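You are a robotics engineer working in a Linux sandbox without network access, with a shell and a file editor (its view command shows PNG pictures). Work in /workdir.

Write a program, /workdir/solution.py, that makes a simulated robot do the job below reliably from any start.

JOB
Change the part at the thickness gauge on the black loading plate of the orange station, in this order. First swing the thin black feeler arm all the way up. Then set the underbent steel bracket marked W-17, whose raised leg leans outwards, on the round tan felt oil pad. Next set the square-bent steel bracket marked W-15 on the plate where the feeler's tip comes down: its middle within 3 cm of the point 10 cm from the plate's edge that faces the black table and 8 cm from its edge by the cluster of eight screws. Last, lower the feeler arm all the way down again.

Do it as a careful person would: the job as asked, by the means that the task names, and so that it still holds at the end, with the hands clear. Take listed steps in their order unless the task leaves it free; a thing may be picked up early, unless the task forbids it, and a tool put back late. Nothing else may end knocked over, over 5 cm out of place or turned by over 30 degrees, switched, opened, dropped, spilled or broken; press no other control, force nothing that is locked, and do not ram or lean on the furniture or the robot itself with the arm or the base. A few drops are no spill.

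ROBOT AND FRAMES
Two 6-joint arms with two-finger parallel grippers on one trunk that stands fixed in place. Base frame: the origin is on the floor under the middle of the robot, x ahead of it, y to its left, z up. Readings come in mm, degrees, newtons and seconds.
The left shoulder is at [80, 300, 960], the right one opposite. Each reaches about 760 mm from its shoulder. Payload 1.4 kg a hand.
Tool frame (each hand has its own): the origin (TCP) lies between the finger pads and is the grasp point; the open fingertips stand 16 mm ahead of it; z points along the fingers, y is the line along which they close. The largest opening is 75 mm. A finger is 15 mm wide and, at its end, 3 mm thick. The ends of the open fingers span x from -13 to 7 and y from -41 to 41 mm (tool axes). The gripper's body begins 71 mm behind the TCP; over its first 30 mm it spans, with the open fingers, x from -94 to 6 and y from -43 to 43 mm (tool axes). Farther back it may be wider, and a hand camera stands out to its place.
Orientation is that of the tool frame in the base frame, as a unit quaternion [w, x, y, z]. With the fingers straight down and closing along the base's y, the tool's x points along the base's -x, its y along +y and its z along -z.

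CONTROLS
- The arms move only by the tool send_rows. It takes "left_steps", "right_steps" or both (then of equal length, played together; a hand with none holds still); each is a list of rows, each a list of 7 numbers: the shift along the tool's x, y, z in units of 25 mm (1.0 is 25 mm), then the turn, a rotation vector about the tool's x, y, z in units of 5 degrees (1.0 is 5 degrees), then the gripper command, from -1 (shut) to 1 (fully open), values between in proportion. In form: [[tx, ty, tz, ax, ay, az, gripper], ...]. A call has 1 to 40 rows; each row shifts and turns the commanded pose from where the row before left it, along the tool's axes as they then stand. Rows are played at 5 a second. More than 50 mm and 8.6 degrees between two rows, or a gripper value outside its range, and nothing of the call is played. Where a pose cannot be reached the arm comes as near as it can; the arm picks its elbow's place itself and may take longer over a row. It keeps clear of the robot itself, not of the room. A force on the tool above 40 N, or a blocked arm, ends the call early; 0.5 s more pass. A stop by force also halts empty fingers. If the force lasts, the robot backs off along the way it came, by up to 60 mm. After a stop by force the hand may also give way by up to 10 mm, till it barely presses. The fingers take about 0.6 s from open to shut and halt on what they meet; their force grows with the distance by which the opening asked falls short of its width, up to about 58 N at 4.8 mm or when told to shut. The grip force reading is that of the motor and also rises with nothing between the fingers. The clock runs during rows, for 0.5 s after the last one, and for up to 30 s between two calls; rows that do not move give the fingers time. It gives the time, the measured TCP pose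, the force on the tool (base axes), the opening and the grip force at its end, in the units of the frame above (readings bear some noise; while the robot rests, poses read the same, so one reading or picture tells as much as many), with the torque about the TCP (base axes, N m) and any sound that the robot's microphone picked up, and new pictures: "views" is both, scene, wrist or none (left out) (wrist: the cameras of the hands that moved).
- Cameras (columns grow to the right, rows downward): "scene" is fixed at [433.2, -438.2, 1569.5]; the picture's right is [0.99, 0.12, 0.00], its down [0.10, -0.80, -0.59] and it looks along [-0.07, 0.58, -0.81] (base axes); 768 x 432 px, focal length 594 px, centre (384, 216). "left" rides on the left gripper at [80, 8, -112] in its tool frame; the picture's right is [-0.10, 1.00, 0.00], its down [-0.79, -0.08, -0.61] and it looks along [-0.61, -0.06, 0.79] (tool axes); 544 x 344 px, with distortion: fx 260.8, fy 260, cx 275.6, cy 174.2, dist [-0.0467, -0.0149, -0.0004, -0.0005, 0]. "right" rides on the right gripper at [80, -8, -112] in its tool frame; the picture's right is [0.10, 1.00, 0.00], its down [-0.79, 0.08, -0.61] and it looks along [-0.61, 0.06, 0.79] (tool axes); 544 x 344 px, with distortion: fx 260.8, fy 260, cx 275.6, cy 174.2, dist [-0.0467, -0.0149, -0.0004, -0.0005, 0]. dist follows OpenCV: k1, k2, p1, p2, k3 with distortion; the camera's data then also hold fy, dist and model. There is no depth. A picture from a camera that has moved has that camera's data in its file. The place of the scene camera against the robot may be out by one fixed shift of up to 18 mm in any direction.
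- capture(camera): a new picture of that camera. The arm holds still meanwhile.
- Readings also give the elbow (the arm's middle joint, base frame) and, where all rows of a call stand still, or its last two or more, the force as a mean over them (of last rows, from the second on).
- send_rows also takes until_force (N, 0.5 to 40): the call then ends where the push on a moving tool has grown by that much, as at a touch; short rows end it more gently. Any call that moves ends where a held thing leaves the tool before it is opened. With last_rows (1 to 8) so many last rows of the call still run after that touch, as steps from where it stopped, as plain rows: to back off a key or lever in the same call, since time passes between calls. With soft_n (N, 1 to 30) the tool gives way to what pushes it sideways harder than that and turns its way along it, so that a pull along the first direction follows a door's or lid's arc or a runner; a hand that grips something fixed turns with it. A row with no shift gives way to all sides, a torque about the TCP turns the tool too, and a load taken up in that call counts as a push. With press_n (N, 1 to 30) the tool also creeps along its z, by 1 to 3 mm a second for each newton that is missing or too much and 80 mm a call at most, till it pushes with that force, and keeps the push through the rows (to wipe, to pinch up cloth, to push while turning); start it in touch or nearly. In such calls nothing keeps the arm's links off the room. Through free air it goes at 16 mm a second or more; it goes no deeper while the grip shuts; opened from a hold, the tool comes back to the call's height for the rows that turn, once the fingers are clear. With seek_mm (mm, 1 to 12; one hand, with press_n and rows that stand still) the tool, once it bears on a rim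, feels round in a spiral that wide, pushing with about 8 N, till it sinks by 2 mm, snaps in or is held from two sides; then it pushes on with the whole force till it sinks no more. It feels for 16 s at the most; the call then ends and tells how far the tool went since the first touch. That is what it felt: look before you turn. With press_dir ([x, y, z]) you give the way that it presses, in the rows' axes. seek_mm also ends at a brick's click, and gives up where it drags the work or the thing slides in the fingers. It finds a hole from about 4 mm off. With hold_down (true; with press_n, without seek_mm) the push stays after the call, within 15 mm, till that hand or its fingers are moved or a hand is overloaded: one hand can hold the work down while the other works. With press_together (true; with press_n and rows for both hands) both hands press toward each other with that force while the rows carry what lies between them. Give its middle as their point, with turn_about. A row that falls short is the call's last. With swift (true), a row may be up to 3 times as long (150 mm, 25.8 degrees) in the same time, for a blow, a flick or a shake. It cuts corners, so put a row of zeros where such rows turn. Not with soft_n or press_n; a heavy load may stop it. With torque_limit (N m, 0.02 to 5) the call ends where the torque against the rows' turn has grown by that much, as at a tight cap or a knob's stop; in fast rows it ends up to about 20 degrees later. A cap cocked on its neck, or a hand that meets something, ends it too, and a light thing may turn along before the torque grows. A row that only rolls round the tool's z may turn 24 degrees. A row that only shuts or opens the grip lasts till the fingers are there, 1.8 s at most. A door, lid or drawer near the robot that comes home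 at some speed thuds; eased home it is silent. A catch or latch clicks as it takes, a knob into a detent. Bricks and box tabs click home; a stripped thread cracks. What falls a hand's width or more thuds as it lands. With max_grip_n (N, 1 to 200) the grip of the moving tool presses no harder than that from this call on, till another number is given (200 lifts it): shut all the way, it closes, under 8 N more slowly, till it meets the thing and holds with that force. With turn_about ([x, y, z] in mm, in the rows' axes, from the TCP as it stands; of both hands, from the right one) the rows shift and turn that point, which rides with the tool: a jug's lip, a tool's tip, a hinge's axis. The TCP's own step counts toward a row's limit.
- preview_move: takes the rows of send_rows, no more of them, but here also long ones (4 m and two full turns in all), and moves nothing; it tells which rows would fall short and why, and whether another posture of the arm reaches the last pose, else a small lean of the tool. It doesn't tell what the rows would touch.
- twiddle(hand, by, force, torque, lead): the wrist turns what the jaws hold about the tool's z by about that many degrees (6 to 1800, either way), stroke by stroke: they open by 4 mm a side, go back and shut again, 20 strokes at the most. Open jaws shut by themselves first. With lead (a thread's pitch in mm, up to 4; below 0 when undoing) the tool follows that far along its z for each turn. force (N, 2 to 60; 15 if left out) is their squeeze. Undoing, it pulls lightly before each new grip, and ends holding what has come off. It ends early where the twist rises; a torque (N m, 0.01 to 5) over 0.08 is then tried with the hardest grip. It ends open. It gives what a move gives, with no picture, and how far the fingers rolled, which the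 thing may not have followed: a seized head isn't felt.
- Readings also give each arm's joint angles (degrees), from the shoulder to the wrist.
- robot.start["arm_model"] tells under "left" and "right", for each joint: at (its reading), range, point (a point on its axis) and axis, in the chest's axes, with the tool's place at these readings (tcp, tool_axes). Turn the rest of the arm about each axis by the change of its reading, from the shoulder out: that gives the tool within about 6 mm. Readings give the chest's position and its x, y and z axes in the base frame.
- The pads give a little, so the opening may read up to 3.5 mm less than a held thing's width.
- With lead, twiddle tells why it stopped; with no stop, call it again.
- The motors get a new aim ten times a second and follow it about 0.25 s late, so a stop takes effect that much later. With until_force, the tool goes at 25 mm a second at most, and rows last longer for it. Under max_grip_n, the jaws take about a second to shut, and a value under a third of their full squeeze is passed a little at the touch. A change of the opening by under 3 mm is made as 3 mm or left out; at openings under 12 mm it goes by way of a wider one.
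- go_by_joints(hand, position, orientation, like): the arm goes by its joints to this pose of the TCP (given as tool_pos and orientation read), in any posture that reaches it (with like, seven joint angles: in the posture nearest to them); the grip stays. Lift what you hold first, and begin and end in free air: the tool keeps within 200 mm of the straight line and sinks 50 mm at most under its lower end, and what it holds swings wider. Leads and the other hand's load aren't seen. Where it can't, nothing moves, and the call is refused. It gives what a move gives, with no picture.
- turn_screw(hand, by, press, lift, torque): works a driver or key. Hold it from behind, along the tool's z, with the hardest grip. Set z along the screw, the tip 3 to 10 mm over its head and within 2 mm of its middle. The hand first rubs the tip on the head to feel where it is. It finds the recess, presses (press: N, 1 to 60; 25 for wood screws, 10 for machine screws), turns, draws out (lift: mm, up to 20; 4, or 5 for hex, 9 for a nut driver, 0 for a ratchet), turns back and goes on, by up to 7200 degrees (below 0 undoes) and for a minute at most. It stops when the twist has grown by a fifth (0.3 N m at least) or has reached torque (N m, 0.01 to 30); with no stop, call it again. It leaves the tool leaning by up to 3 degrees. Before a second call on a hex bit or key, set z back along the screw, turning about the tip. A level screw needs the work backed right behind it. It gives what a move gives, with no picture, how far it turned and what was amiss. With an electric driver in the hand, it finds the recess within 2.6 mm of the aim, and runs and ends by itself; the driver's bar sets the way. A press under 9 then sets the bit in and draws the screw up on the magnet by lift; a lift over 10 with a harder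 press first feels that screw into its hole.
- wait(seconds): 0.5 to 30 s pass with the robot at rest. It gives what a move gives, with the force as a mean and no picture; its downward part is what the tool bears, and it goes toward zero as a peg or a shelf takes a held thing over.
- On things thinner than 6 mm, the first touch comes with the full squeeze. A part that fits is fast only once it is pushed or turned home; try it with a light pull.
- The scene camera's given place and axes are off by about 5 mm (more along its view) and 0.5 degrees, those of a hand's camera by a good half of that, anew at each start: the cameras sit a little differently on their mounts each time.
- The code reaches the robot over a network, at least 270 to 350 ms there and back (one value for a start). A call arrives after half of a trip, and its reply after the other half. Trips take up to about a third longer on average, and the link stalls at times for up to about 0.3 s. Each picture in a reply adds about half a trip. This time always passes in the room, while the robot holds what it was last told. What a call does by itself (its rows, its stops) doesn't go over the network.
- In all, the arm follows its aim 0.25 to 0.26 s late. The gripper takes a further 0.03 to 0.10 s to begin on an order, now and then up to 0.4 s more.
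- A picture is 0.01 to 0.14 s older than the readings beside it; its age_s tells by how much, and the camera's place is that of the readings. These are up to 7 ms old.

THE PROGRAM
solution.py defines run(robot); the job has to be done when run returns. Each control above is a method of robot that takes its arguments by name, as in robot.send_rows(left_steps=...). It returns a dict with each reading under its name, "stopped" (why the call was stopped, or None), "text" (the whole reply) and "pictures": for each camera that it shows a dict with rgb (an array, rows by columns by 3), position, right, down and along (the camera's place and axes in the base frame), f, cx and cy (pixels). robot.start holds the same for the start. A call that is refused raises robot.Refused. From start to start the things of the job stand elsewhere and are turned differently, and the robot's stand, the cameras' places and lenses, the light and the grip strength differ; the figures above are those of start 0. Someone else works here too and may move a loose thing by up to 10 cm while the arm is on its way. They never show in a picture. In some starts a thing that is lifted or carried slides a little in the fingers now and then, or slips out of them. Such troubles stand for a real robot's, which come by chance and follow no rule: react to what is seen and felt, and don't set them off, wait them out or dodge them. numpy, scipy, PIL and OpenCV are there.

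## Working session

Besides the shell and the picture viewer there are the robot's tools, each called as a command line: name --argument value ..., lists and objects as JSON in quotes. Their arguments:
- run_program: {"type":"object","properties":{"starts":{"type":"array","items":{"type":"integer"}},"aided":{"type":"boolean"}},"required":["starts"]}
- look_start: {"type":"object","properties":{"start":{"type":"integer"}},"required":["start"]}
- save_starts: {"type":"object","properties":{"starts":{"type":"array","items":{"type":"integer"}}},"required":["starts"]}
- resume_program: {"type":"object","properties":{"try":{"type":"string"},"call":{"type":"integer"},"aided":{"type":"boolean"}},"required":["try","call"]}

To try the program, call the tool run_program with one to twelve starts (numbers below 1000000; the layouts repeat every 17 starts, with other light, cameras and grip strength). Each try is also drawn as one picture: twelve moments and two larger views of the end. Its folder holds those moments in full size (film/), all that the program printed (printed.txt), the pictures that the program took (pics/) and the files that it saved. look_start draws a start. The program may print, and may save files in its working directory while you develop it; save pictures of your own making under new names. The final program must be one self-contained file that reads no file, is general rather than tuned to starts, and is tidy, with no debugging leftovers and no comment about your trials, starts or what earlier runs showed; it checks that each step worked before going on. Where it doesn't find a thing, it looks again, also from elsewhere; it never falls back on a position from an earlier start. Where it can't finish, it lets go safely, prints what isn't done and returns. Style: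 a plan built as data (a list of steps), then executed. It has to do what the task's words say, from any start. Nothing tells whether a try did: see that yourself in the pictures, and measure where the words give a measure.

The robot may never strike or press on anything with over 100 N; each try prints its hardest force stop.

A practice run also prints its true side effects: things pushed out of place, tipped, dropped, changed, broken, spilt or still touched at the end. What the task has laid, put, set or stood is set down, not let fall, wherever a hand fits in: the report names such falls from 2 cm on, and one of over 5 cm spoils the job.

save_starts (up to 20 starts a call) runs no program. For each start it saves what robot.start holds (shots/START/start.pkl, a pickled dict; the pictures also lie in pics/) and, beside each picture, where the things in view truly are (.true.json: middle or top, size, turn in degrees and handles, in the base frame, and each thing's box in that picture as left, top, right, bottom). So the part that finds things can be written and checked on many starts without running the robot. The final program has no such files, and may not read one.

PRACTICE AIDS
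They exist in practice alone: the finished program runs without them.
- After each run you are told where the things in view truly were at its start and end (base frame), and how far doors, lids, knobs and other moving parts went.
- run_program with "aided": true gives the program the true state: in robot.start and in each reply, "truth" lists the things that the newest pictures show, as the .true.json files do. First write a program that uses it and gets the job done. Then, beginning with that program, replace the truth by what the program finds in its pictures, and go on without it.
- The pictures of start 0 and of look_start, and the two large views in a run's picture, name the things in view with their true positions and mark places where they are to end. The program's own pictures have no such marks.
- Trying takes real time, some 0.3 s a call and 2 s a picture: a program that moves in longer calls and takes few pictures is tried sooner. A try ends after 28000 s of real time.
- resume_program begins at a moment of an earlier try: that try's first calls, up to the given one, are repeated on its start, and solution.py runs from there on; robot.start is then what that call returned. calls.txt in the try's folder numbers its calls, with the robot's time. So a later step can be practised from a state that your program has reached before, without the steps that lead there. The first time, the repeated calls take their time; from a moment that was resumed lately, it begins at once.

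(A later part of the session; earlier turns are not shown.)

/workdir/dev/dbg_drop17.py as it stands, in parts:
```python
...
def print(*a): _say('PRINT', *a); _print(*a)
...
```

run_program --starts '[51000,51001,51002,51003,51004,51005,51006,51007,51008]'

```text
start 51000: the program ran to its end; ended at 215 s after 99 calls; force stops 0; side effects: none; picture: runs/025_start51000/film.png
truly, at the start (base frame, mm): thickness feeler arm middle [547.0, -112.0, 808.0], turned to -0.0 degrees (shut 0.0, open 40.0); underbent steel bracket middle [447.0, 32.0, 817.0], turned -178.0 degrees; felt oil pad middle [529.0, 116.0, 809.0], turned 123.0 degrees; steel angle bracket middle [595.0, -35.0, 820.0], turned 87.0 degrees; thickness feeler spot top [470.0, -11.0, 800.0], turned 45.0 degrees; thin steel cover plate middle [732.0, -378.0, 761.0], turned 41.0 degrees; third sensor pin middle [508.0, -652.0, 767.0], slid to -0.0 (shut 0.0, open 0.0); wide jaw gripper middle [158.0, 627.0, 735.0], turned 45.0 degrees
truly, at the end (base frame, mm): thickness feeler arm middle [548.0, -112.0, 810.0], turned to 0.5 degrees (shut 0.0, open 40.0); underbent steel bracket middle [528.0, 111.0, 836.0], turned 165.0 degrees; felt oil pad middle [529.0, 116.0, 809.0], turned 123.0 degrees; steel angle bracket middle [496.0, -31.0, 820.0], turned -5.0 degrees; thickness feeler spot top [470.0, -11.0, 800.0], turned 45.0 degrees
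truly, parts that move: thickness feeler arm turns from 0 (shut) to 40 (open) degrees: -0 at the start, -0 to 40 on the way, 0.5 at the end; third sensor pin slides from 0 (shut) to 0 (open) mm: -0 at the start, -0 to -0 on the way, -0 at the end
Step: swing the feeler arm all the way up
Step: set W-17 on the oil pad
Step: set W-15 at the gauge
Step: lower the feeler arm all the way
The job is done.

start 51001: the program ran to its end; ended at 268 s after 116 calls; force stops 0; side effects: none; picture: runs/025_start51001/film.png
truly, at the start (base frame, mm): thickness feeler arm middle [583.0, -76.0, 808.0], turned to -0.0 degrees (shut 0.0, open 40.0); underbent steel bracket middle [493.0, 59.0, 817.0], turned -164.0 degrees; felt oil pad middle [565.0, 158.0, 809.0], turned 148.0 degrees; steel angle bracket middle [631.0, 55.0, 820.0], turned -47.0 degrees; thickness feeler spot top [506.0, 25.0, 800.0], turned 45.0 degrees; thin steel cover plate middle [767.0, -343.0, 761.0], turned 41.0 degrees; wide jaw gripper middle [193.0, 663.0, 735.0], turned 45.0 degrees
truly, at the end (base frame, mm): thickness feeler arm middle [583.0, -77.0, 810.0], turned to 0.5 degrees (shut 0.0, open 40.0); underbent steel bracket middle [566.0, 149.0, 836.0], turned -166.0 degrees; felt oil pad middle [565.0, 158.0, 809.0], turned 148.0 degrees; steel angle bracket middle [536.0, 1.0, 820.0], turned -5.0 degrees; thickness feeler spot top [506.0, 25.0, 800.0], turned 45.0 degrees
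truly, parts that move: thickness feeler arm turns from 0 (shut) to 40 (open) degrees: -0 at the start, -0 to 40 on the way, 0.5 at the end
Step: swing the feeler arm all the way up
Step: set W-17 on the oil pad
Step: set W-15 at the gauge
W-15 stands in a tight spot and is drawn out first.
Step: set W-15 at the gauge
Step: lower the feeler arm all the way
The job is done.

start 51002: the program ran to its end; ended at 290 s after 124 calls; force stops 0; side effects: none; picture: runs/025_start51002/film.png
truly, at the start (base frame, mm): thickness feeler arm middle [512.0, -76.0, 808.0], turned to -0.0 degrees (shut 0.0, open 40.0); underbent steel bracket middle [501.0, 7.0, 817.0], turned -42.0 degrees; felt oil pad middle [463.0, 132.0, 809.0], turned 128.0 degrees; steel angle bracket middle [576.0, 45.0, 820.0], turned 144.0 degrees; thickness feeler spot top [435.0, 25.0, 800.0], turned 45.0 degrees; thin steel cover plate middle [697.0, -343.0, 761.0], turned 41.0 degrees; third sensor pin middle [473.0, -616.0, 767.0], slid to -0.0 (shut 0.0, open 0.0); degreaser pad middle [815.0, -260.0, 776.0], turned 45.0 degrees; thick steel cover plate middle [795.0, -449.0, 761.0], turned 50.0 degrees
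truly, at the end (base frame, mm): thickness feeler arm middle [512.0, -77.0, 810.0], turned to 0.5 degrees (shut 0.0, open 40.0); underbent steel bracket middle [462.0, 133.0, 836.0], turned 31.0 degrees; felt oil pad middle [463.0, 132.0, 809.0], turned 128.0 degrees; steel angle bracket middle [444.0, 1.0, 820.0], turned 54.0 degrees; thickness feeler spot top [435.0, 25.0, 800.0], turned 45.0 degrees
truly, parts that move: thickness feeler arm turns from 0 (shut) to 40 (open) degrees: -0 at the start, -0 to 40 on the way, 0.5 at the end; third sensor pin slides from 0 (shut) to 0 (open) mm: -0 at the start, -0 to -0 on the way, -0 at the end
Step: swing the feeler arm all the way up
Trouble: something on the plate is not seen where it was
Step: swing the feeler arm all the way up
Step: set W-17 on the oil pad
W-17 stands in a tight spot and is drawn out first.
Step: set W-17 on the oil pad
Step: set W-15 at the gauge
Step: lower the feeler arm all the way
The job is done.

start 51003: the program ran to its end; ended at 250 s after 111 calls; force stops 0; side effects: none; picture: runs/025_start51003/film.png
truly, at the start (base frame, mm): thickness feeler arm middle [547.0, -112.0, 808.0], turned to -0.0 degrees (shut 0.0, open 40.0); underbent steel bracket middle [430.0, 31.0, 817.0], turned 88.0 degrees; felt oil pad middle [564.0, 87.0, 809.0], turned -144.0 degrees; steel angle bracket middle [609.0, 2.0, 820.0], turned -47.0 degrees; thickness feeler spot top [470.0, -11.0, 800.0], turned 45.0 degrees; thin steel cover plate middle [732.0, -378.0, 761.0], turned 41.0 degrees; third sensor pin middle [508.0, -652.0, 767.0], slid to -0.0 (shut 0.0, open 0.0); wide jaw gripper middle [158.0, 627.0, 735.0], turned 45.0 degrees
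truly, at the end (base frame, mm): thickness feeler arm middle [548.0, -112.0, 810.0], turned to 0.5 degrees (shut 0.0, open 40.0); underbent steel bracket middle [559.0, 90.0, 836.0], turned 61.0 degrees; felt oil pad middle [564.0, 87.0, 809.0], turned -144.0 degrees; steel angle bracket middle [499.0, -38.0, 820.0], turned -24.0 degrees; thickness feeler spot top [470.0, -11.0, 800.0], turned 45.0 degrees
truly, parts that move: thickness feeler arm turns from 0 (shut) to 40 (open) degrees: -0 at the start, -0 to 40 on the way, 0.5 at the end; third sensor pin slides from 0 (shut) to 0 (open) mm: -0 at the start, -0 to -0 on the way, -0 at the end
Step: swing the feeler arm all the way up
Step: set W-17 on the oil pad
Step: set W-15 at the gauge
W-15 stands in a tight spot and is drawn out first.
Step: set W-15 at the gauge
Step: lower the feeler arm all the way
The job is done.

start 51004: the program ran to its end; ended at 245 s after 106 calls; force stops 0; side effects: none; picture: runs/025_start51004/film.png
truly, at the start (base frame, mm): thickness feeler arm middle [547.0, -41.0, 808.0], turned to -0.0 degrees (shut 0.0, open 40.0); underbent steel bracket middle [463.0, 97.0, 817.0], turned 38.0 degrees; felt oil pad middle [541.0, 165.0, 809.0], turned -52.0 degrees; steel angle bracket middle [596.0, 59.0, 820.0], turned 157.0 degrees; thickness feeler spot top [470.0, 60.0, 800.0], turned 45.0 degrees; thin steel cover plate middle [732.0, -308.0, 761.0], turned 41.0 degrees
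truly, at the end (base frame, mm): thickness feeler arm middle [548.0, -41.0, 810.0], turned to 0.5 degrees (shut 0.0, open 40.0); underbent steel bracket middle [542.0, 167.0, 836.0], turned 76.0 degrees; felt oil pad middle [541.0, 165.0, 809.0], turned -52.0 degrees; steel angle bracket middle [486.0, 23.0, 820.0], turned 133.0 degrees; thickness feeler spot top [470.0, 60.0, 800.0], turned 45.0 degrees
truly, parts that move: thickness feeler arm turns from 0 (shut) to 40 (open) degrees: -0 at the start, -0 to 40 on the way, 0.5 at the end
Step: swing the feeler arm all the way up
Step: set W-17 on the oil pad
Step: set W-15 at the gauge
Step: lower the feeler arm all the way
The job is done.

start 51005: the program ran to its end; ended at 213 s after 98 calls; force stops 0; side effects: none; picture: runs/025_start51005/film.png
truly, at the start (base frame, mm): thickness feeler arm middle [583.0, -76.0, 808.0], turned to -0.0 degrees (shut 0.0, open 40.0); underbent steel bracket middle [475.0, 53.0, 817.0], turned 146.0 degrees; felt oil pad middle [571.0, 120.0, 809.0], turned 2.0 degrees; steel angle bracket middle [607.0, 2.0, 820.0], turned 116.0 degrees; thickness feeler spot top [506.0, 25.0, 800.0], turned 45.0 degrees; thin steel cover plate middle [767.0, -343.0, 761.0], turned 41.0 degrees; wide jaw gripper middle [193.0, 663.0, 735.0], turned 45.0 degrees
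truly, at the end (base frame, mm): thickness feeler arm middle [583.0, -77.0, 810.0], turned to 0.5 degrees (shut 0.0, open 40.0); underbent steel bracket middle [570.0, 114.0, 836.0], turned 152.0 degrees; felt oil pad middle [571.0, 120.0, 809.0], turned 2.0 degrees; steel angle bracket middle [523.0, -11.0, 820.0], turned 135.0 degrees; thickness feeler spot top [506.0, 25.0, 800.0], turned 45.0 degrees
truly, parts that move: thickness feeler arm turns from 0 (shut) to 40 (open) degrees: -0 at the start, -0 to 40 on the way, 0.5 at the end
Step: swing the feeler arm all the way up
Step: set W-17 on the oil pad
Step: set W-15 at the gauge
Step: lower the feeler arm all the way
The job is done.

start 51006: the program ran to its end; ended at 228 s after 100 calls; force stops 0; side effects: none; picture: runs/025_start51006/film.png
truly, at the start (base frame, mm): thickness feeler arm middle [547.0, -112.0, 808.0], turned to -0.0 degrees (shut 0.0, open 40.0); underbent steel bracket middle [489.0, 6.0, 817.0], turned -141.0 degrees; felt oil pad middle [546.0, 102.0, 809.0], turned 152.0 degrees; steel angle bracket middle [607.0, -27.0, 820.0], turned -19.0 degrees; thickness feeler spot top [470.0, -11.0, 800.0], turned 45.0 degrees; thin steel cover plate middle [732.0, -378.0, 761.0], turned 41.0 degrees; third sensor pin middle [508.0, -652.0, 767.0], slid to -0.0 (shut 0.0, open 0.0); wide jaw gripper middle [158.0, 627.0, 735.0], turned 45.0 degrees
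truly, at the end (base frame, mm): thickness feeler arm middle [548.0, -112.0, 810.0], turned to 0.5 degrees (shut 0.0, open 40.0); underbent steel bracket middle [552.0, 100.0, 836.0], turned -90.0 degrees; felt oil pad middle [546.0, 102.0, 809.0], turned 152.0 degrees; steel angle bracket middle [499.0, -34.0, 820.0], turned -3.0 degrees; thickness feeler spot top [470.0, -11.0, 800.0], turned 45.0 degrees
truly, parts that move: thickness feeler arm turns from 0 (shut) to 40 (open) degrees: -0 at the start, -0 to 40 on the way, 0.5 at the end; third sensor pin slides from 0 (shut) to 0 (open) mm: -0 at the start, -0 to -0 on the way, -0 at the end
Step: swing the feeler arm all the way up
Step: set W-17 on the oil pad
Step: set W-15 at the gauge
Step: lower the feeler arm all the way
The job is done.

start 51007: the program ran to its end; ended at 251 s after 108 calls; force stops 0; side effects: none; picture: runs/025_start51007/film.png
truly, at the start (base frame, mm): thickness feeler arm middle [547.0, -112.0, 808.0], turned to -0.0 degrees (shut 0.0, open 40.0); underbent steel bracket middle [470.0, 4.0, 817.0], turned -88.0 degrees; felt oil pad middle [546.0, 99.0, 809.0], turned -60.0 degrees; steel angle bracket middle [588.0, -19.0, 820.0], turned 29.0 degrees; thickness feeler spot top [470.0, -11.0, 800.0], turned 45.0 degrees; thin steel cover plate middle [732.0, -378.0, 761.0], turned 41.0 degrees; third sensor pin middle [508.0, -652.0, 767.0], slid to -0.0 (shut 0.0, open 0.0); wide jaw gripper middle [158.0, 627.0, 735.0], turned 45.0 degrees
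truly, at the end (base frame, mm): thickness feeler arm middle [548.0, -112.0, 810.0], turned to 0.5 degrees (shut 0.0, open 40.0); underbent steel bracket middle [542.0, 100.0, 836.0], turned 45.0 degrees; felt oil pad middle [546.0, 99.0, 809.0], turned -60.0 degrees; steel angle bracket middle [496.0, -34.0, 820.0], turned -14.0 degrees; thickness feeler spot top [470.0, -11.0, 800.0], turned 45.0 degrees
truly, parts that move: thickness feeler arm turns from 0 (shut) to 40 (open) degrees: -0 at the start, -0 to 40 on the way, 0.5 at the end; third sensor pin slides from 0 (shut) to 0 (open) mm: -0 at the start, -0 to -0 on the way, -0 at the end
Step: swing the feeler arm all the way up
Step: set W-17 on the oil pad
Step: set W-15 at the gauge
Trouble: something on the plate is not seen where it was
Step: set W-15 at the gauge
Step: lower the feeler arm all the way
The job is done.

start 51008: the program ran to its end; ended at 210 s after 95 calls; force stops 0; side effects: none; picture: runs/025_start51008/film.png
truly, at the start (base frame, mm): thickness feeler arm middle [512.0, -76.0, 808.0], turned to -0.0 degrees (shut 0.0, open 40.0); underbent steel bracket middle [407.0, 50.0, 817.0], turned 55.0 degrees; felt oil pad middle [490.0, 115.0, 809.0], turned -106.0 degrees; steel angle bracket middle [546.0, 25.0, 820.0], turned -44.0 degrees; thickness feeler spot top [435.0, 25.0, 800.0], turned 45.0 degrees; thin steel cover plate middle [697.0, -343.0, 761.0], turned 41.0 degrees; third sensor pin middle [473.0, -616.0, 767.0], slid to -0.0 (shut 0.0, open 0.0); degreaser pad middle [815.0, -260.0, 776.0], turned 45.0 degrees; thick steel cover plate middle [795.0, -449.0, 761.0], turned 50.0 degrees
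truly, at the end (base frame, mm): thickness feeler arm middle [512.0, -77.0, 810.0], turned to 0.5 degrees (shut 0.0, open 40.0); underbent steel bracket middle [488.0, 112.0, 836.0], turned 105.0 degrees; felt oil pad middle [490.0, 115.0, 809.0], turned -106.0 degrees; steel angle bracket middle [462.0, -2.0, 820.0], turned -15.0 degrees; thickness feeler spot top [435.0, 25.0, 800.0], turned 45.0 degrees
truly, parts that move: thickness feeler arm turns from 0 (shut) to 40 (open) degrees: -0 at the start, -0 to 40 on the way, 0.5 at the end; third sensor pin slides from 0 (shut) to 0 (open) mm: -0 at the start, -0 to -0 on the way, -0 at the end
Step: swing the feeler arm all the way up
Step: set W-17 on the oil pad
Step: set W-15 at the gauge
Step: lower the feeler arm all the way
The job is done.
```

run_program --starts '[51009,51010,51011,51012,51013,51014,51015,51016]'

```text
start 51009: the program ran to its end; ended at 224 s after 103 calls; force stops 0; side effects: none; picture: runs/026_start51009/film.png
truly, at the start (base frame, mm): thickness feeler arm middle [547.0, -112.0, 808.0], turned to -0.0 degrees (shut 0.0, open 40.0); underbent steel bracket middle [461.0, 4.0, 817.0], turned 45.0 degrees; felt oil pad middle [544.0, 92.0, 809.0], turned -90.0 degrees; steel angle bracket middle [571.0, -65.0, 820.0], turned 9.0 degrees; thickness feeler spot top [470.0, -11.0, 800.0], turned 45.0 degrees; thin steel cover plate middle [732.0, -378.0, 761.0], turned 41.0 degrees; third sensor pin middle [508.0, -652.0, 767.0], slid to -0.0 (shut 0.0, open 0.0); wide jaw gripper middle [158.0, 627.0, 735.0], turned 45.0 degrees
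truly, at the end (base frame, mm): thickness feeler arm middle [548.0, -112.0, 810.0], turned to 0.5 degrees (shut 0.0, open 40.0); underbent steel bracket middle [544.0, 88.0, 836.0], turned 89.0 degrees; felt oil pad middle [544.0, 92.0, 809.0], turned -90.0 degrees; steel angle bracket middle [498.0, -41.0, 820.0], turned -43.0 degrees; thickness feeler spot top [470.0, -11.0, 800.0], turned 45.0 degrees
truly, parts that move: thickness feeler arm turns from 0 (shut) to 40 (open) degrees: -0 at the start, -0 to 39.9 on the way, 0.5 at the end; third sensor pin slides from 0 (shut) to 0 (open) mm: -0 at the start, -0 to -0 on the way, -0 at the end
Step: swing the feeler arm all the way up
Step: set W-17 on the oil pad
Step: set W-15 at the gauge
Step: lower the feeler arm all the way
The job is done.

start 51010: the program ran to its end; ended at 227 s after 106 calls; force stops 0; side effects: none; picture: runs/026_start51010/film.png
truly, at the start (base frame, mm): thickness feeler arm middle [516.0, 308.0, 808.0], turned to -0.0 degrees (shut 0.0, open 40.0); underbent steel bracket middle [430.0, 346.0, 817.0], turned 91.0 degrees; felt oil pad middle [322.0, 453.0, 809.0], turned -13.0 degrees; steel angle bracket middle [462.0, 453.0, 820.0], turned 85.0 degrees; thickness feeler spot top [390.0, 325.0, 800.0], turned 90.0 degrees
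truly, at the end (base frame, mm): thickness feeler arm middle [517.0, 308.0, 810.0], turned to 0.5 degrees (shut 0.0, open 40.0); underbent steel bracket middle [322.0, 455.0, 836.0], turned 120.0 degrees; felt oil pad middle [322.0, 453.0, 809.0], turned -13.0 degrees; steel angle bracket middle [422.0, 328.0, 820.0], turned -40.0 degrees; thickness feeler spot top [390.0, 325.0, 800.0], turned 90.0 degrees
truly, parts that move: thickness feeler arm turns from 0 (shut) to 40 (open) degrees: -0 at the start, -0 to 40 on the way, 0.5 at the end
Step: swing the feeler arm all the way up
Trouble: something on the plate is not seen where it was
Step: swing the feeler arm all the way up
Step: set W-17 on the oil pad
Step: set W-15 at the gauge
Step: lower the feeler arm all the way
The job is done.

start 51011: the program ran to its end; ended at 232 s after 113 calls; force stops 0; side effects: none; picture: runs/026_start51011/film.png
truly, at the start (base frame, mm): thickness feeler arm middle [547.0, -112.0, 808.0], turned to -0.0 degrees (shut 0.0, open 40.0); underbent steel bracket middle [433.0, 22.0, 817.0], turned 31.0 degrees; felt oil pad middle [499.0, 115.0, 809.0], turned -54.0 degrees; steel angle bracket middle [578.0, -24.0, 820.0], turned 163.0 degrees; thickness feeler spot top [470.0, -11.0, 800.0], turned 45.0 degrees; thin steel cover plate middle [732.0, -378.0, 761.0], turned 41.0 degrees; third sensor pin middle [508.0, -652.0, 767.0], slid to -0.0 (shut 0.0, open 0.0)
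truly, at the end (base frame, mm): thickness feeler arm middle [548.0, -112.0, 810.0], turned to 0.5 degrees (shut 0.0, open 40.0); underbent steel bracket middle [496.0, 121.0, 836.0], turned 45.0 degrees; felt oil pad middle [499.0, 115.0, 809.0], turned -54.0 degrees; steel angle bracket middle [484.0, -50.0, 820.0], turned 135.0 degrees; thickness feeler spot top [470.0, -11.0, 800.0], turned 45.0 degrees
truly, parts that move: thickness feeler arm turns from 0 (shut) to 40 (open) degrees: -0 at the start, -0 to 40 on the way, 0.5 at the end; third sensor pin slides from 0 (shut) to 0 (open) mm: -0 at the start, -0 to -0 on the way, -0 at the end
Step: swing the feeler arm all the way up
Step: set W-17 on the oil pad
Step: set W-15 at the gauge
Step: lower the feeler arm all the way
The job is done.

start 51012: the program ran to its end; ended at 213 s after 97 calls; force stops 0; side effects: none; picture: runs/026_start51012/film.png
truly, at the start (base frame, mm): thickness feeler arm middle [547.0, -112.0, 808.0], turned to -0.0 degrees (shut 0.0, open 40.0); underbent steel bracket middle [448.0, 8.0, 817.0], turned -32.0 degrees; felt oil pad middle [545.0, 76.0, 809.0], turned -38.0 degrees; steel angle bracket middle [581.0, -55.0, 820.0], turned 39.0 degrees; thickness feeler spot top [470.0, -11.0, 800.0], turned 45.0 degrees; thin steel cover plate middle [732.0, -378.0, 761.0], turned 41.0 degrees; third sensor pin middle [508.0, -652.0, 767.0], slid to -0.0 (shut 0.0, open 0.0)
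truly, at the end (base frame, mm): thickness feeler arm middle [548.0, -112.0, 810.0], turned to 0.5 degrees (shut 0.0, open 40.0); underbent steel bracket middle [543.0, 79.0, 836.0], turned 33.0 degrees; felt oil pad middle [545.0, 76.0, 809.0], turned -38.0 degrees; steel angle bracket middle [499.0, -33.0, 820.0], turned -4.0 degrees; thickness feeler spot top [470.0, -11.0, 800.0], turned 45.0 degrees
truly, parts that move: thickness feeler arm turns from 0 (shut) to 40 (open) degrees: -0 at the start, -0 to 40 on the way, 0.5 at the end; third sensor pin slides from 0 (shut) to 0 (open) mm: -0 at the start, -0 to -0 on the way, -0 at the end
Step: swing the feeler arm all the way up
Step: set W-17 on the oil pad
Step: set W-15 at the gauge
Step: lower the feeler arm all the way
The job is done.

start 51013: the program ran to its end; ended at 320 s after 136 calls; force stops 0; side effects: none; picture: runs/026_start51013/film.png
truly, at the start (base frame, mm): thickness feeler arm middle [512.0, -76.0, 808.0], turned to -0.0 degrees (shut 0.0, open 40.0); underbent steel bracket middle [395.0, 70.0, 817.0], turned 117.0 degrees; felt oil pad middle [483.0, 148.0, 809.0], turned -90.0 degrees; steel angle bracket middle [528.0, -43.0, 820.0], turned -76.0 degrees; thickness feeler spot top [435.0, 25.0, 800.0], turned 45.0 degrees; thin steel cover plate middle [697.0, -343.0, 761.0], turned 41.0 degrees; third sensor pin middle [473.0, -616.0, 767.0], slid to -0.0 (shut 0.0, open 0.0); degreaser pad middle [815.0, -260.0, 776.0], turned 45.0 degrees; thick steel cover plate middle [795.0, -449.0, 761.0], turned 50.0 degrees
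truly, at the end (base frame, mm): thickness feeler arm middle [512.0, -77.0, 810.0], turned to 0.5 degrees (shut 0.0, open 40.0); underbent steel bracket middle [479.0, 146.0, 836.0], turned 91.0 degrees; felt oil pad middle [483.0, 148.0, 809.0], turned -90.0 degrees; steel angle bracket middle [462.0, -1.0, 820.0], turned -14.0 degrees; thickness feeler spot top [435.0, 25.0, 800.0], turned 45.0 degrees
truly, parts that move: thickness feeler arm turns from 0 (shut) to 40 (open) degrees: -0 at the start, -0 to 40 on the way, 0.5 at the end; third sensor pin slides from 0 (shut) to 0 (open) mm: -0 at the start, -0 to -0 on the way, -0 at the end
Step: swing the feeler arm all the way up
Step: set W-17 on the oil pad
Trouble: something on the plate is not seen where it was
Step: set W-17 on the oil pad
Trouble: stopped in row 11 (right hand): the held thing left the tool; the commanded pose is now the measured one
Step: set W-17 on the oil pad
Step: set W-15 at the gauge
Step: lower the feeler arm all the way
The job is done.

start 51014: the program ran to its end; ended at 261 s after 113 calls; force stops 0; side effects: none; picture: runs/026_start51014/film.png
truly, at the start (base frame, mm): thickness feeler arm middle [547.0, -112.0, 808.0], turned to -0.0 degrees (shut 0.0, open 40.0); underbent steel bracket middle [429.0, 33.0, 817.0], turned -98.0 degrees; felt oil pad middle [549.0, 105.0, 809.0], turned 45.0 degrees; steel angle bracket middle [632.0, 6.0, 820.0], turned -30.0 degrees; thickness feeler spot top [470.0, -11.0, 800.0], turned 45.0 degrees; thin steel cover plate middle [732.0, -378.0, 761.0], turned 41.0 degrees; third sensor pin middle [508.0, -652.0, 767.0], slid to -0.0 (shut 0.0, open 0.0); wide jaw gripper middle [158.0, 627.0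, 735.0], turned 45.0 degrees
truly, at the end (base frame, mm): thickness feeler arm middle [548.0, -112.0, 810.0], turned to 0.5 degrees (shut 0.0, open 40.0); underbent steel bracket middle [554.0, 110.0, 836.0], turned -30.0 degrees; felt oil pad middle [549.0, 105.0, 809.0], turned 45.0 degrees; steel angle bracket middle [499.0, -41.0, 820.0], turned -25.0 degrees; thickness feeler spot top [470.0, -11.0, 800.0], turned 45.0 degrees
truly, parts that move: thickness feeler arm turns from 0 (shut) to 40 (open) degrees: -0 at the start, -0 to 40 on the way, 0.5 at the end; third sensor pin slides from 0 (shut) to 0 (open) mm: -0 at the start, -0 to -0 on the way, -0 at the end
Step: swing the feeler arm all the way up
Step: set W-17 on the oil pad
Step: set W-15 at the gauge
W-15 stands in a tight spot and is drawn out first.
Trouble: something on the plate is not seen where it was
Step: set W-15 at the gauge
Step: lower the feeler arm all the way
The job is done.

start 51015: the program ran to its end; ended at 220 s after 103 calls; force stops 0; side effects: none; picture: runs/026_start51015/film.png
truly, at the start (base frame, mm): thickness feeler arm middle [547.0, -112.0, 808.0], turned to -0.0 degrees (shut 0.0, open 40.0); underbent steel bracket middle [434.0, 8.0, 817.0], turned -109.0 degrees; felt oil pad middle [538.0, 83.0, 809.0], turned -81.0 degrees; steel angle bracket middle [607.0, -21.0, 820.0], turned 139.0 degrees; thickness feeler spot top [470.0, -11.0, 800.0], turned 45.0 degrees; thin steel cover plate middle [732.0, -378.0, 761.0], turned 41.0 degrees; third sensor pin middle [508.0, -652.0, 767.0], slid to -0.0 (shut 0.0, open 0.0); wide jaw gripper middle [158.0, 627.0, 735.0], turned 45.0 degrees
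truly, at the end (base frame, mm): thickness feeler arm middle [548.0, -112.0, 810.0], turned to 0.5 degrees (shut 0.0, open 40.0); underbent steel bracket middle [543.0, 87.0, 836.0], turned 2.0 degrees; felt oil pad middle [538.0, 83.0, 809.0], turned -81.0 degrees; steel angle bracket middle [479.0, -43.0, 820.0], turned 106.0 degrees; thickness feeler spot top [470.0, -11.0, 800.0], turned 45.0 degrees
truly, parts that move: thickness feeler arm turns from 0 (shut) to 40 (open) degrees: -0 at the start, -0 to 39.9 on the way, 0.5 at the end; third sensor pin slides from 0 (shut) to 0 (open) mm: -0 at the start, -0 to -0 on the way, -0 at the end
Step: swing the feeler arm all the way up
Step: set W-17 on the oil pad
Step: set W-15 at the gauge
Step: lower the feeler arm all the way
The job is done.

start 51016: the program ran to its end; ended at 293 s after 131 calls; force stops 0; side effects: none; picture: runs/026_start51016/film.png
truly, at the start (base frame, mm): thickness feeler arm middle [516.0, 258.0, 808.0], turned to -0.0 degrees (shut 0.0, open 40.0); underbent steel bracket middle [391.0, 300.0, 817.0], turned -99.0 degrees; felt oil pad middle [334.0, 403.0, 809.0], turned -81.0 degrees; steel angle bracket middle [504.0, 362.0, 820.0], turned 118.0 degrees; thickness feeler spot top [390.0, 275.0, 800.0], turned 90.0 degrees
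truly, at the end (base frame, mm): thickness feeler arm middle [517.0, 258.0, 810.0], turned to 0.5 degrees (shut 0.0, open 40.0); underbent steel bracket middle [335.0, 408.0, 836.0], turned 14.0 degrees; felt oil pad middle [334.0, 403.0, 809.0], turned -81.0 degrees; steel angle bracket middle [414.0, 271.0, 820.0], turned 91.0 degrees; thickness feeler spot top [390.0, 275.0, 800.0], turned 90.0 degrees
truly, parts that move: thickness feeler arm turns from 0 (shut) to 40 (open) degrees: -0 at the start, -0 to 39.7 on the way, 0.5 at the end
Step: swing the feeler arm all the way up
Trouble: the left hand falls short of its aim
Step: set W-17 on the oil pad
Trouble: something on the plate is not seen where it was
Step: set W-17 on the oil pad
Trouble: stopped in row 10 (left hand): the held thing left the tool; the commanded pose is now the measured one
Step: set W-17 on the oil pad
Step: set W-15 at the gauge
Step: lower the feeler arm all the way
The job is done.
```

```bash
cd /workdir; cmp solution.py dev/sol_v3.py && echo same; wc -l solution.py; python -c "import ast;ast.parse(open('solution.py').read());print('ok')"; grep -n "open(\|imwrite\|pickle\|truth" solution.py | head; ls runs | tail -20; cat runs/026_start51016/printed.txt; echo ----; cat runs/026_start51013/printed.txt
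```

```text
same
1417 solution.py
ok
024_start690
024_start691
024_start694
025_start51000
025_start51001
025_start51002
025_start51003
025_start51004
025_start51005
025_start51006
025_start51007
025_start51008
026_start51009
026_start51010
026_start51011
026_start51012
026_start51013
026_start51014
026_start51015
026_start51016
Step: swing the feeler arm all the way up
Trouble: the left hand falls short of its aim
Step: set W-17 on the oil pad
Trouble: something on the plate is not seen where it was
Step: set W-17 on the oil pad
Trouble: stopped in row 10 (left hand): the held thing left the tool; the commanded pose is now the measured one
Step: set W-17 on the oil pad
Step: set W-15 at the gauge
Step: lower the feeler arm all the way
The job is done.
----
Step: swing the feeler arm all the way up
Step: set W-17 on the oil pad
Trouble: something on the plate is not seen where it was
Step: set W-17 on the oil pad
Trouble: stopped in row 11 (right hand): the held thing left the tool; the commanded pose is now the measured one
Step: set W-17 on the oil pad
Step: set W-15 at the gauge
Step: lower the feeler arm all the way
The job is done.
```

View /workdir/runs/026_start51016/film.png

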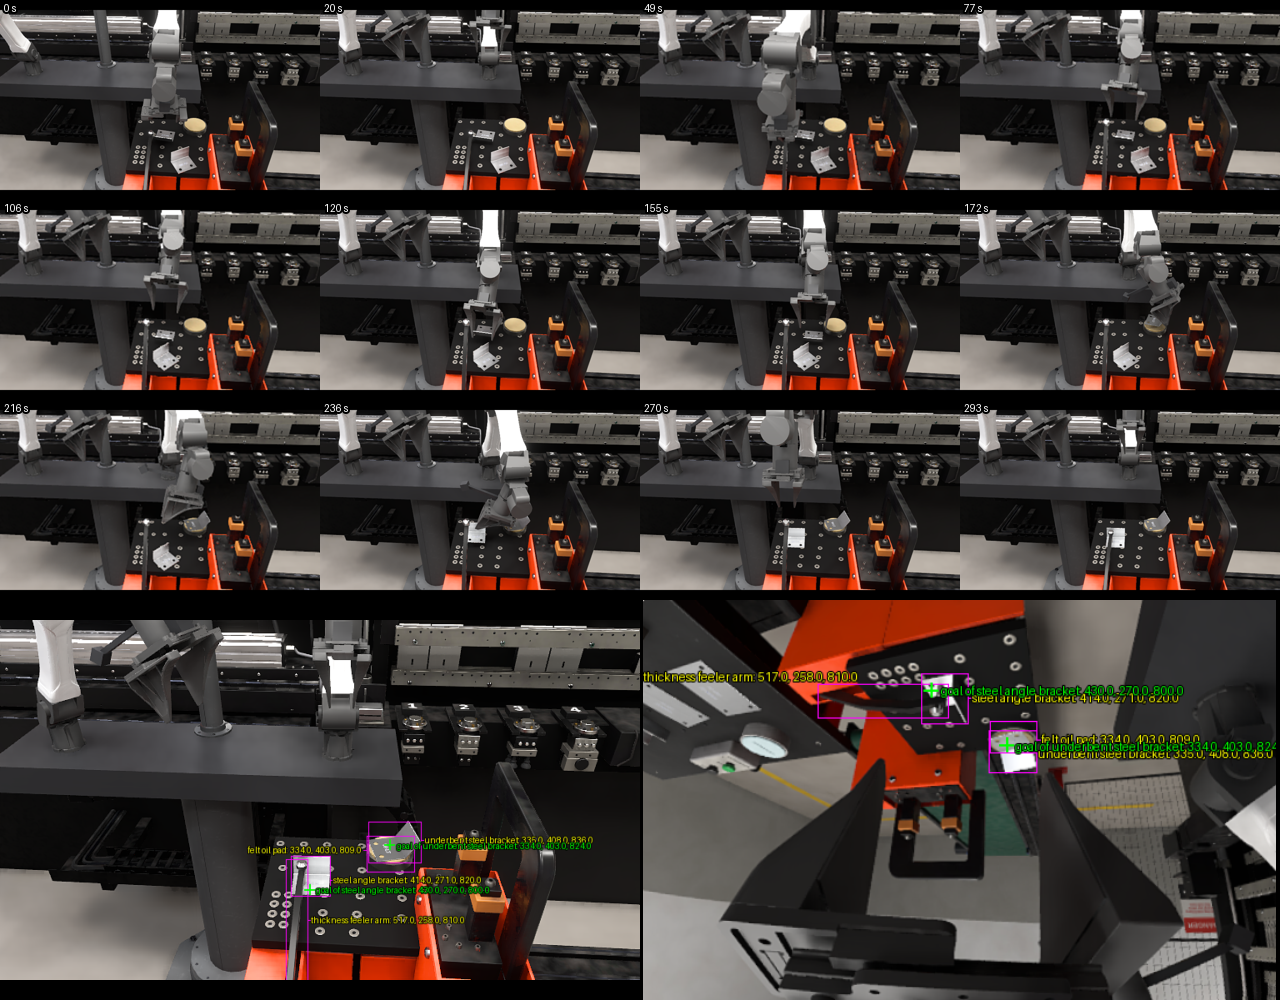

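View /workdir/runs/026_start51013/film.png

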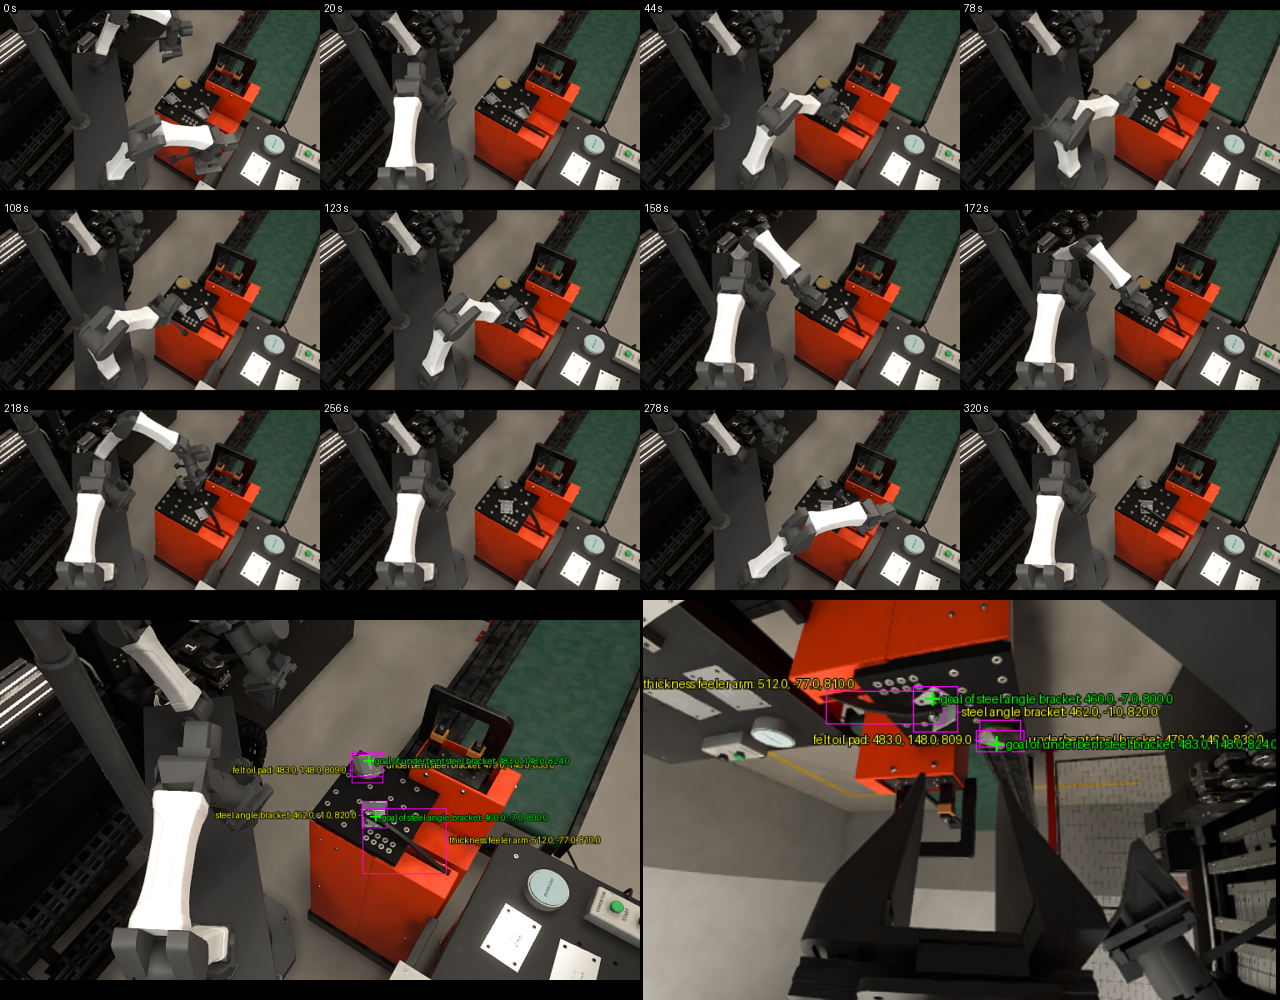

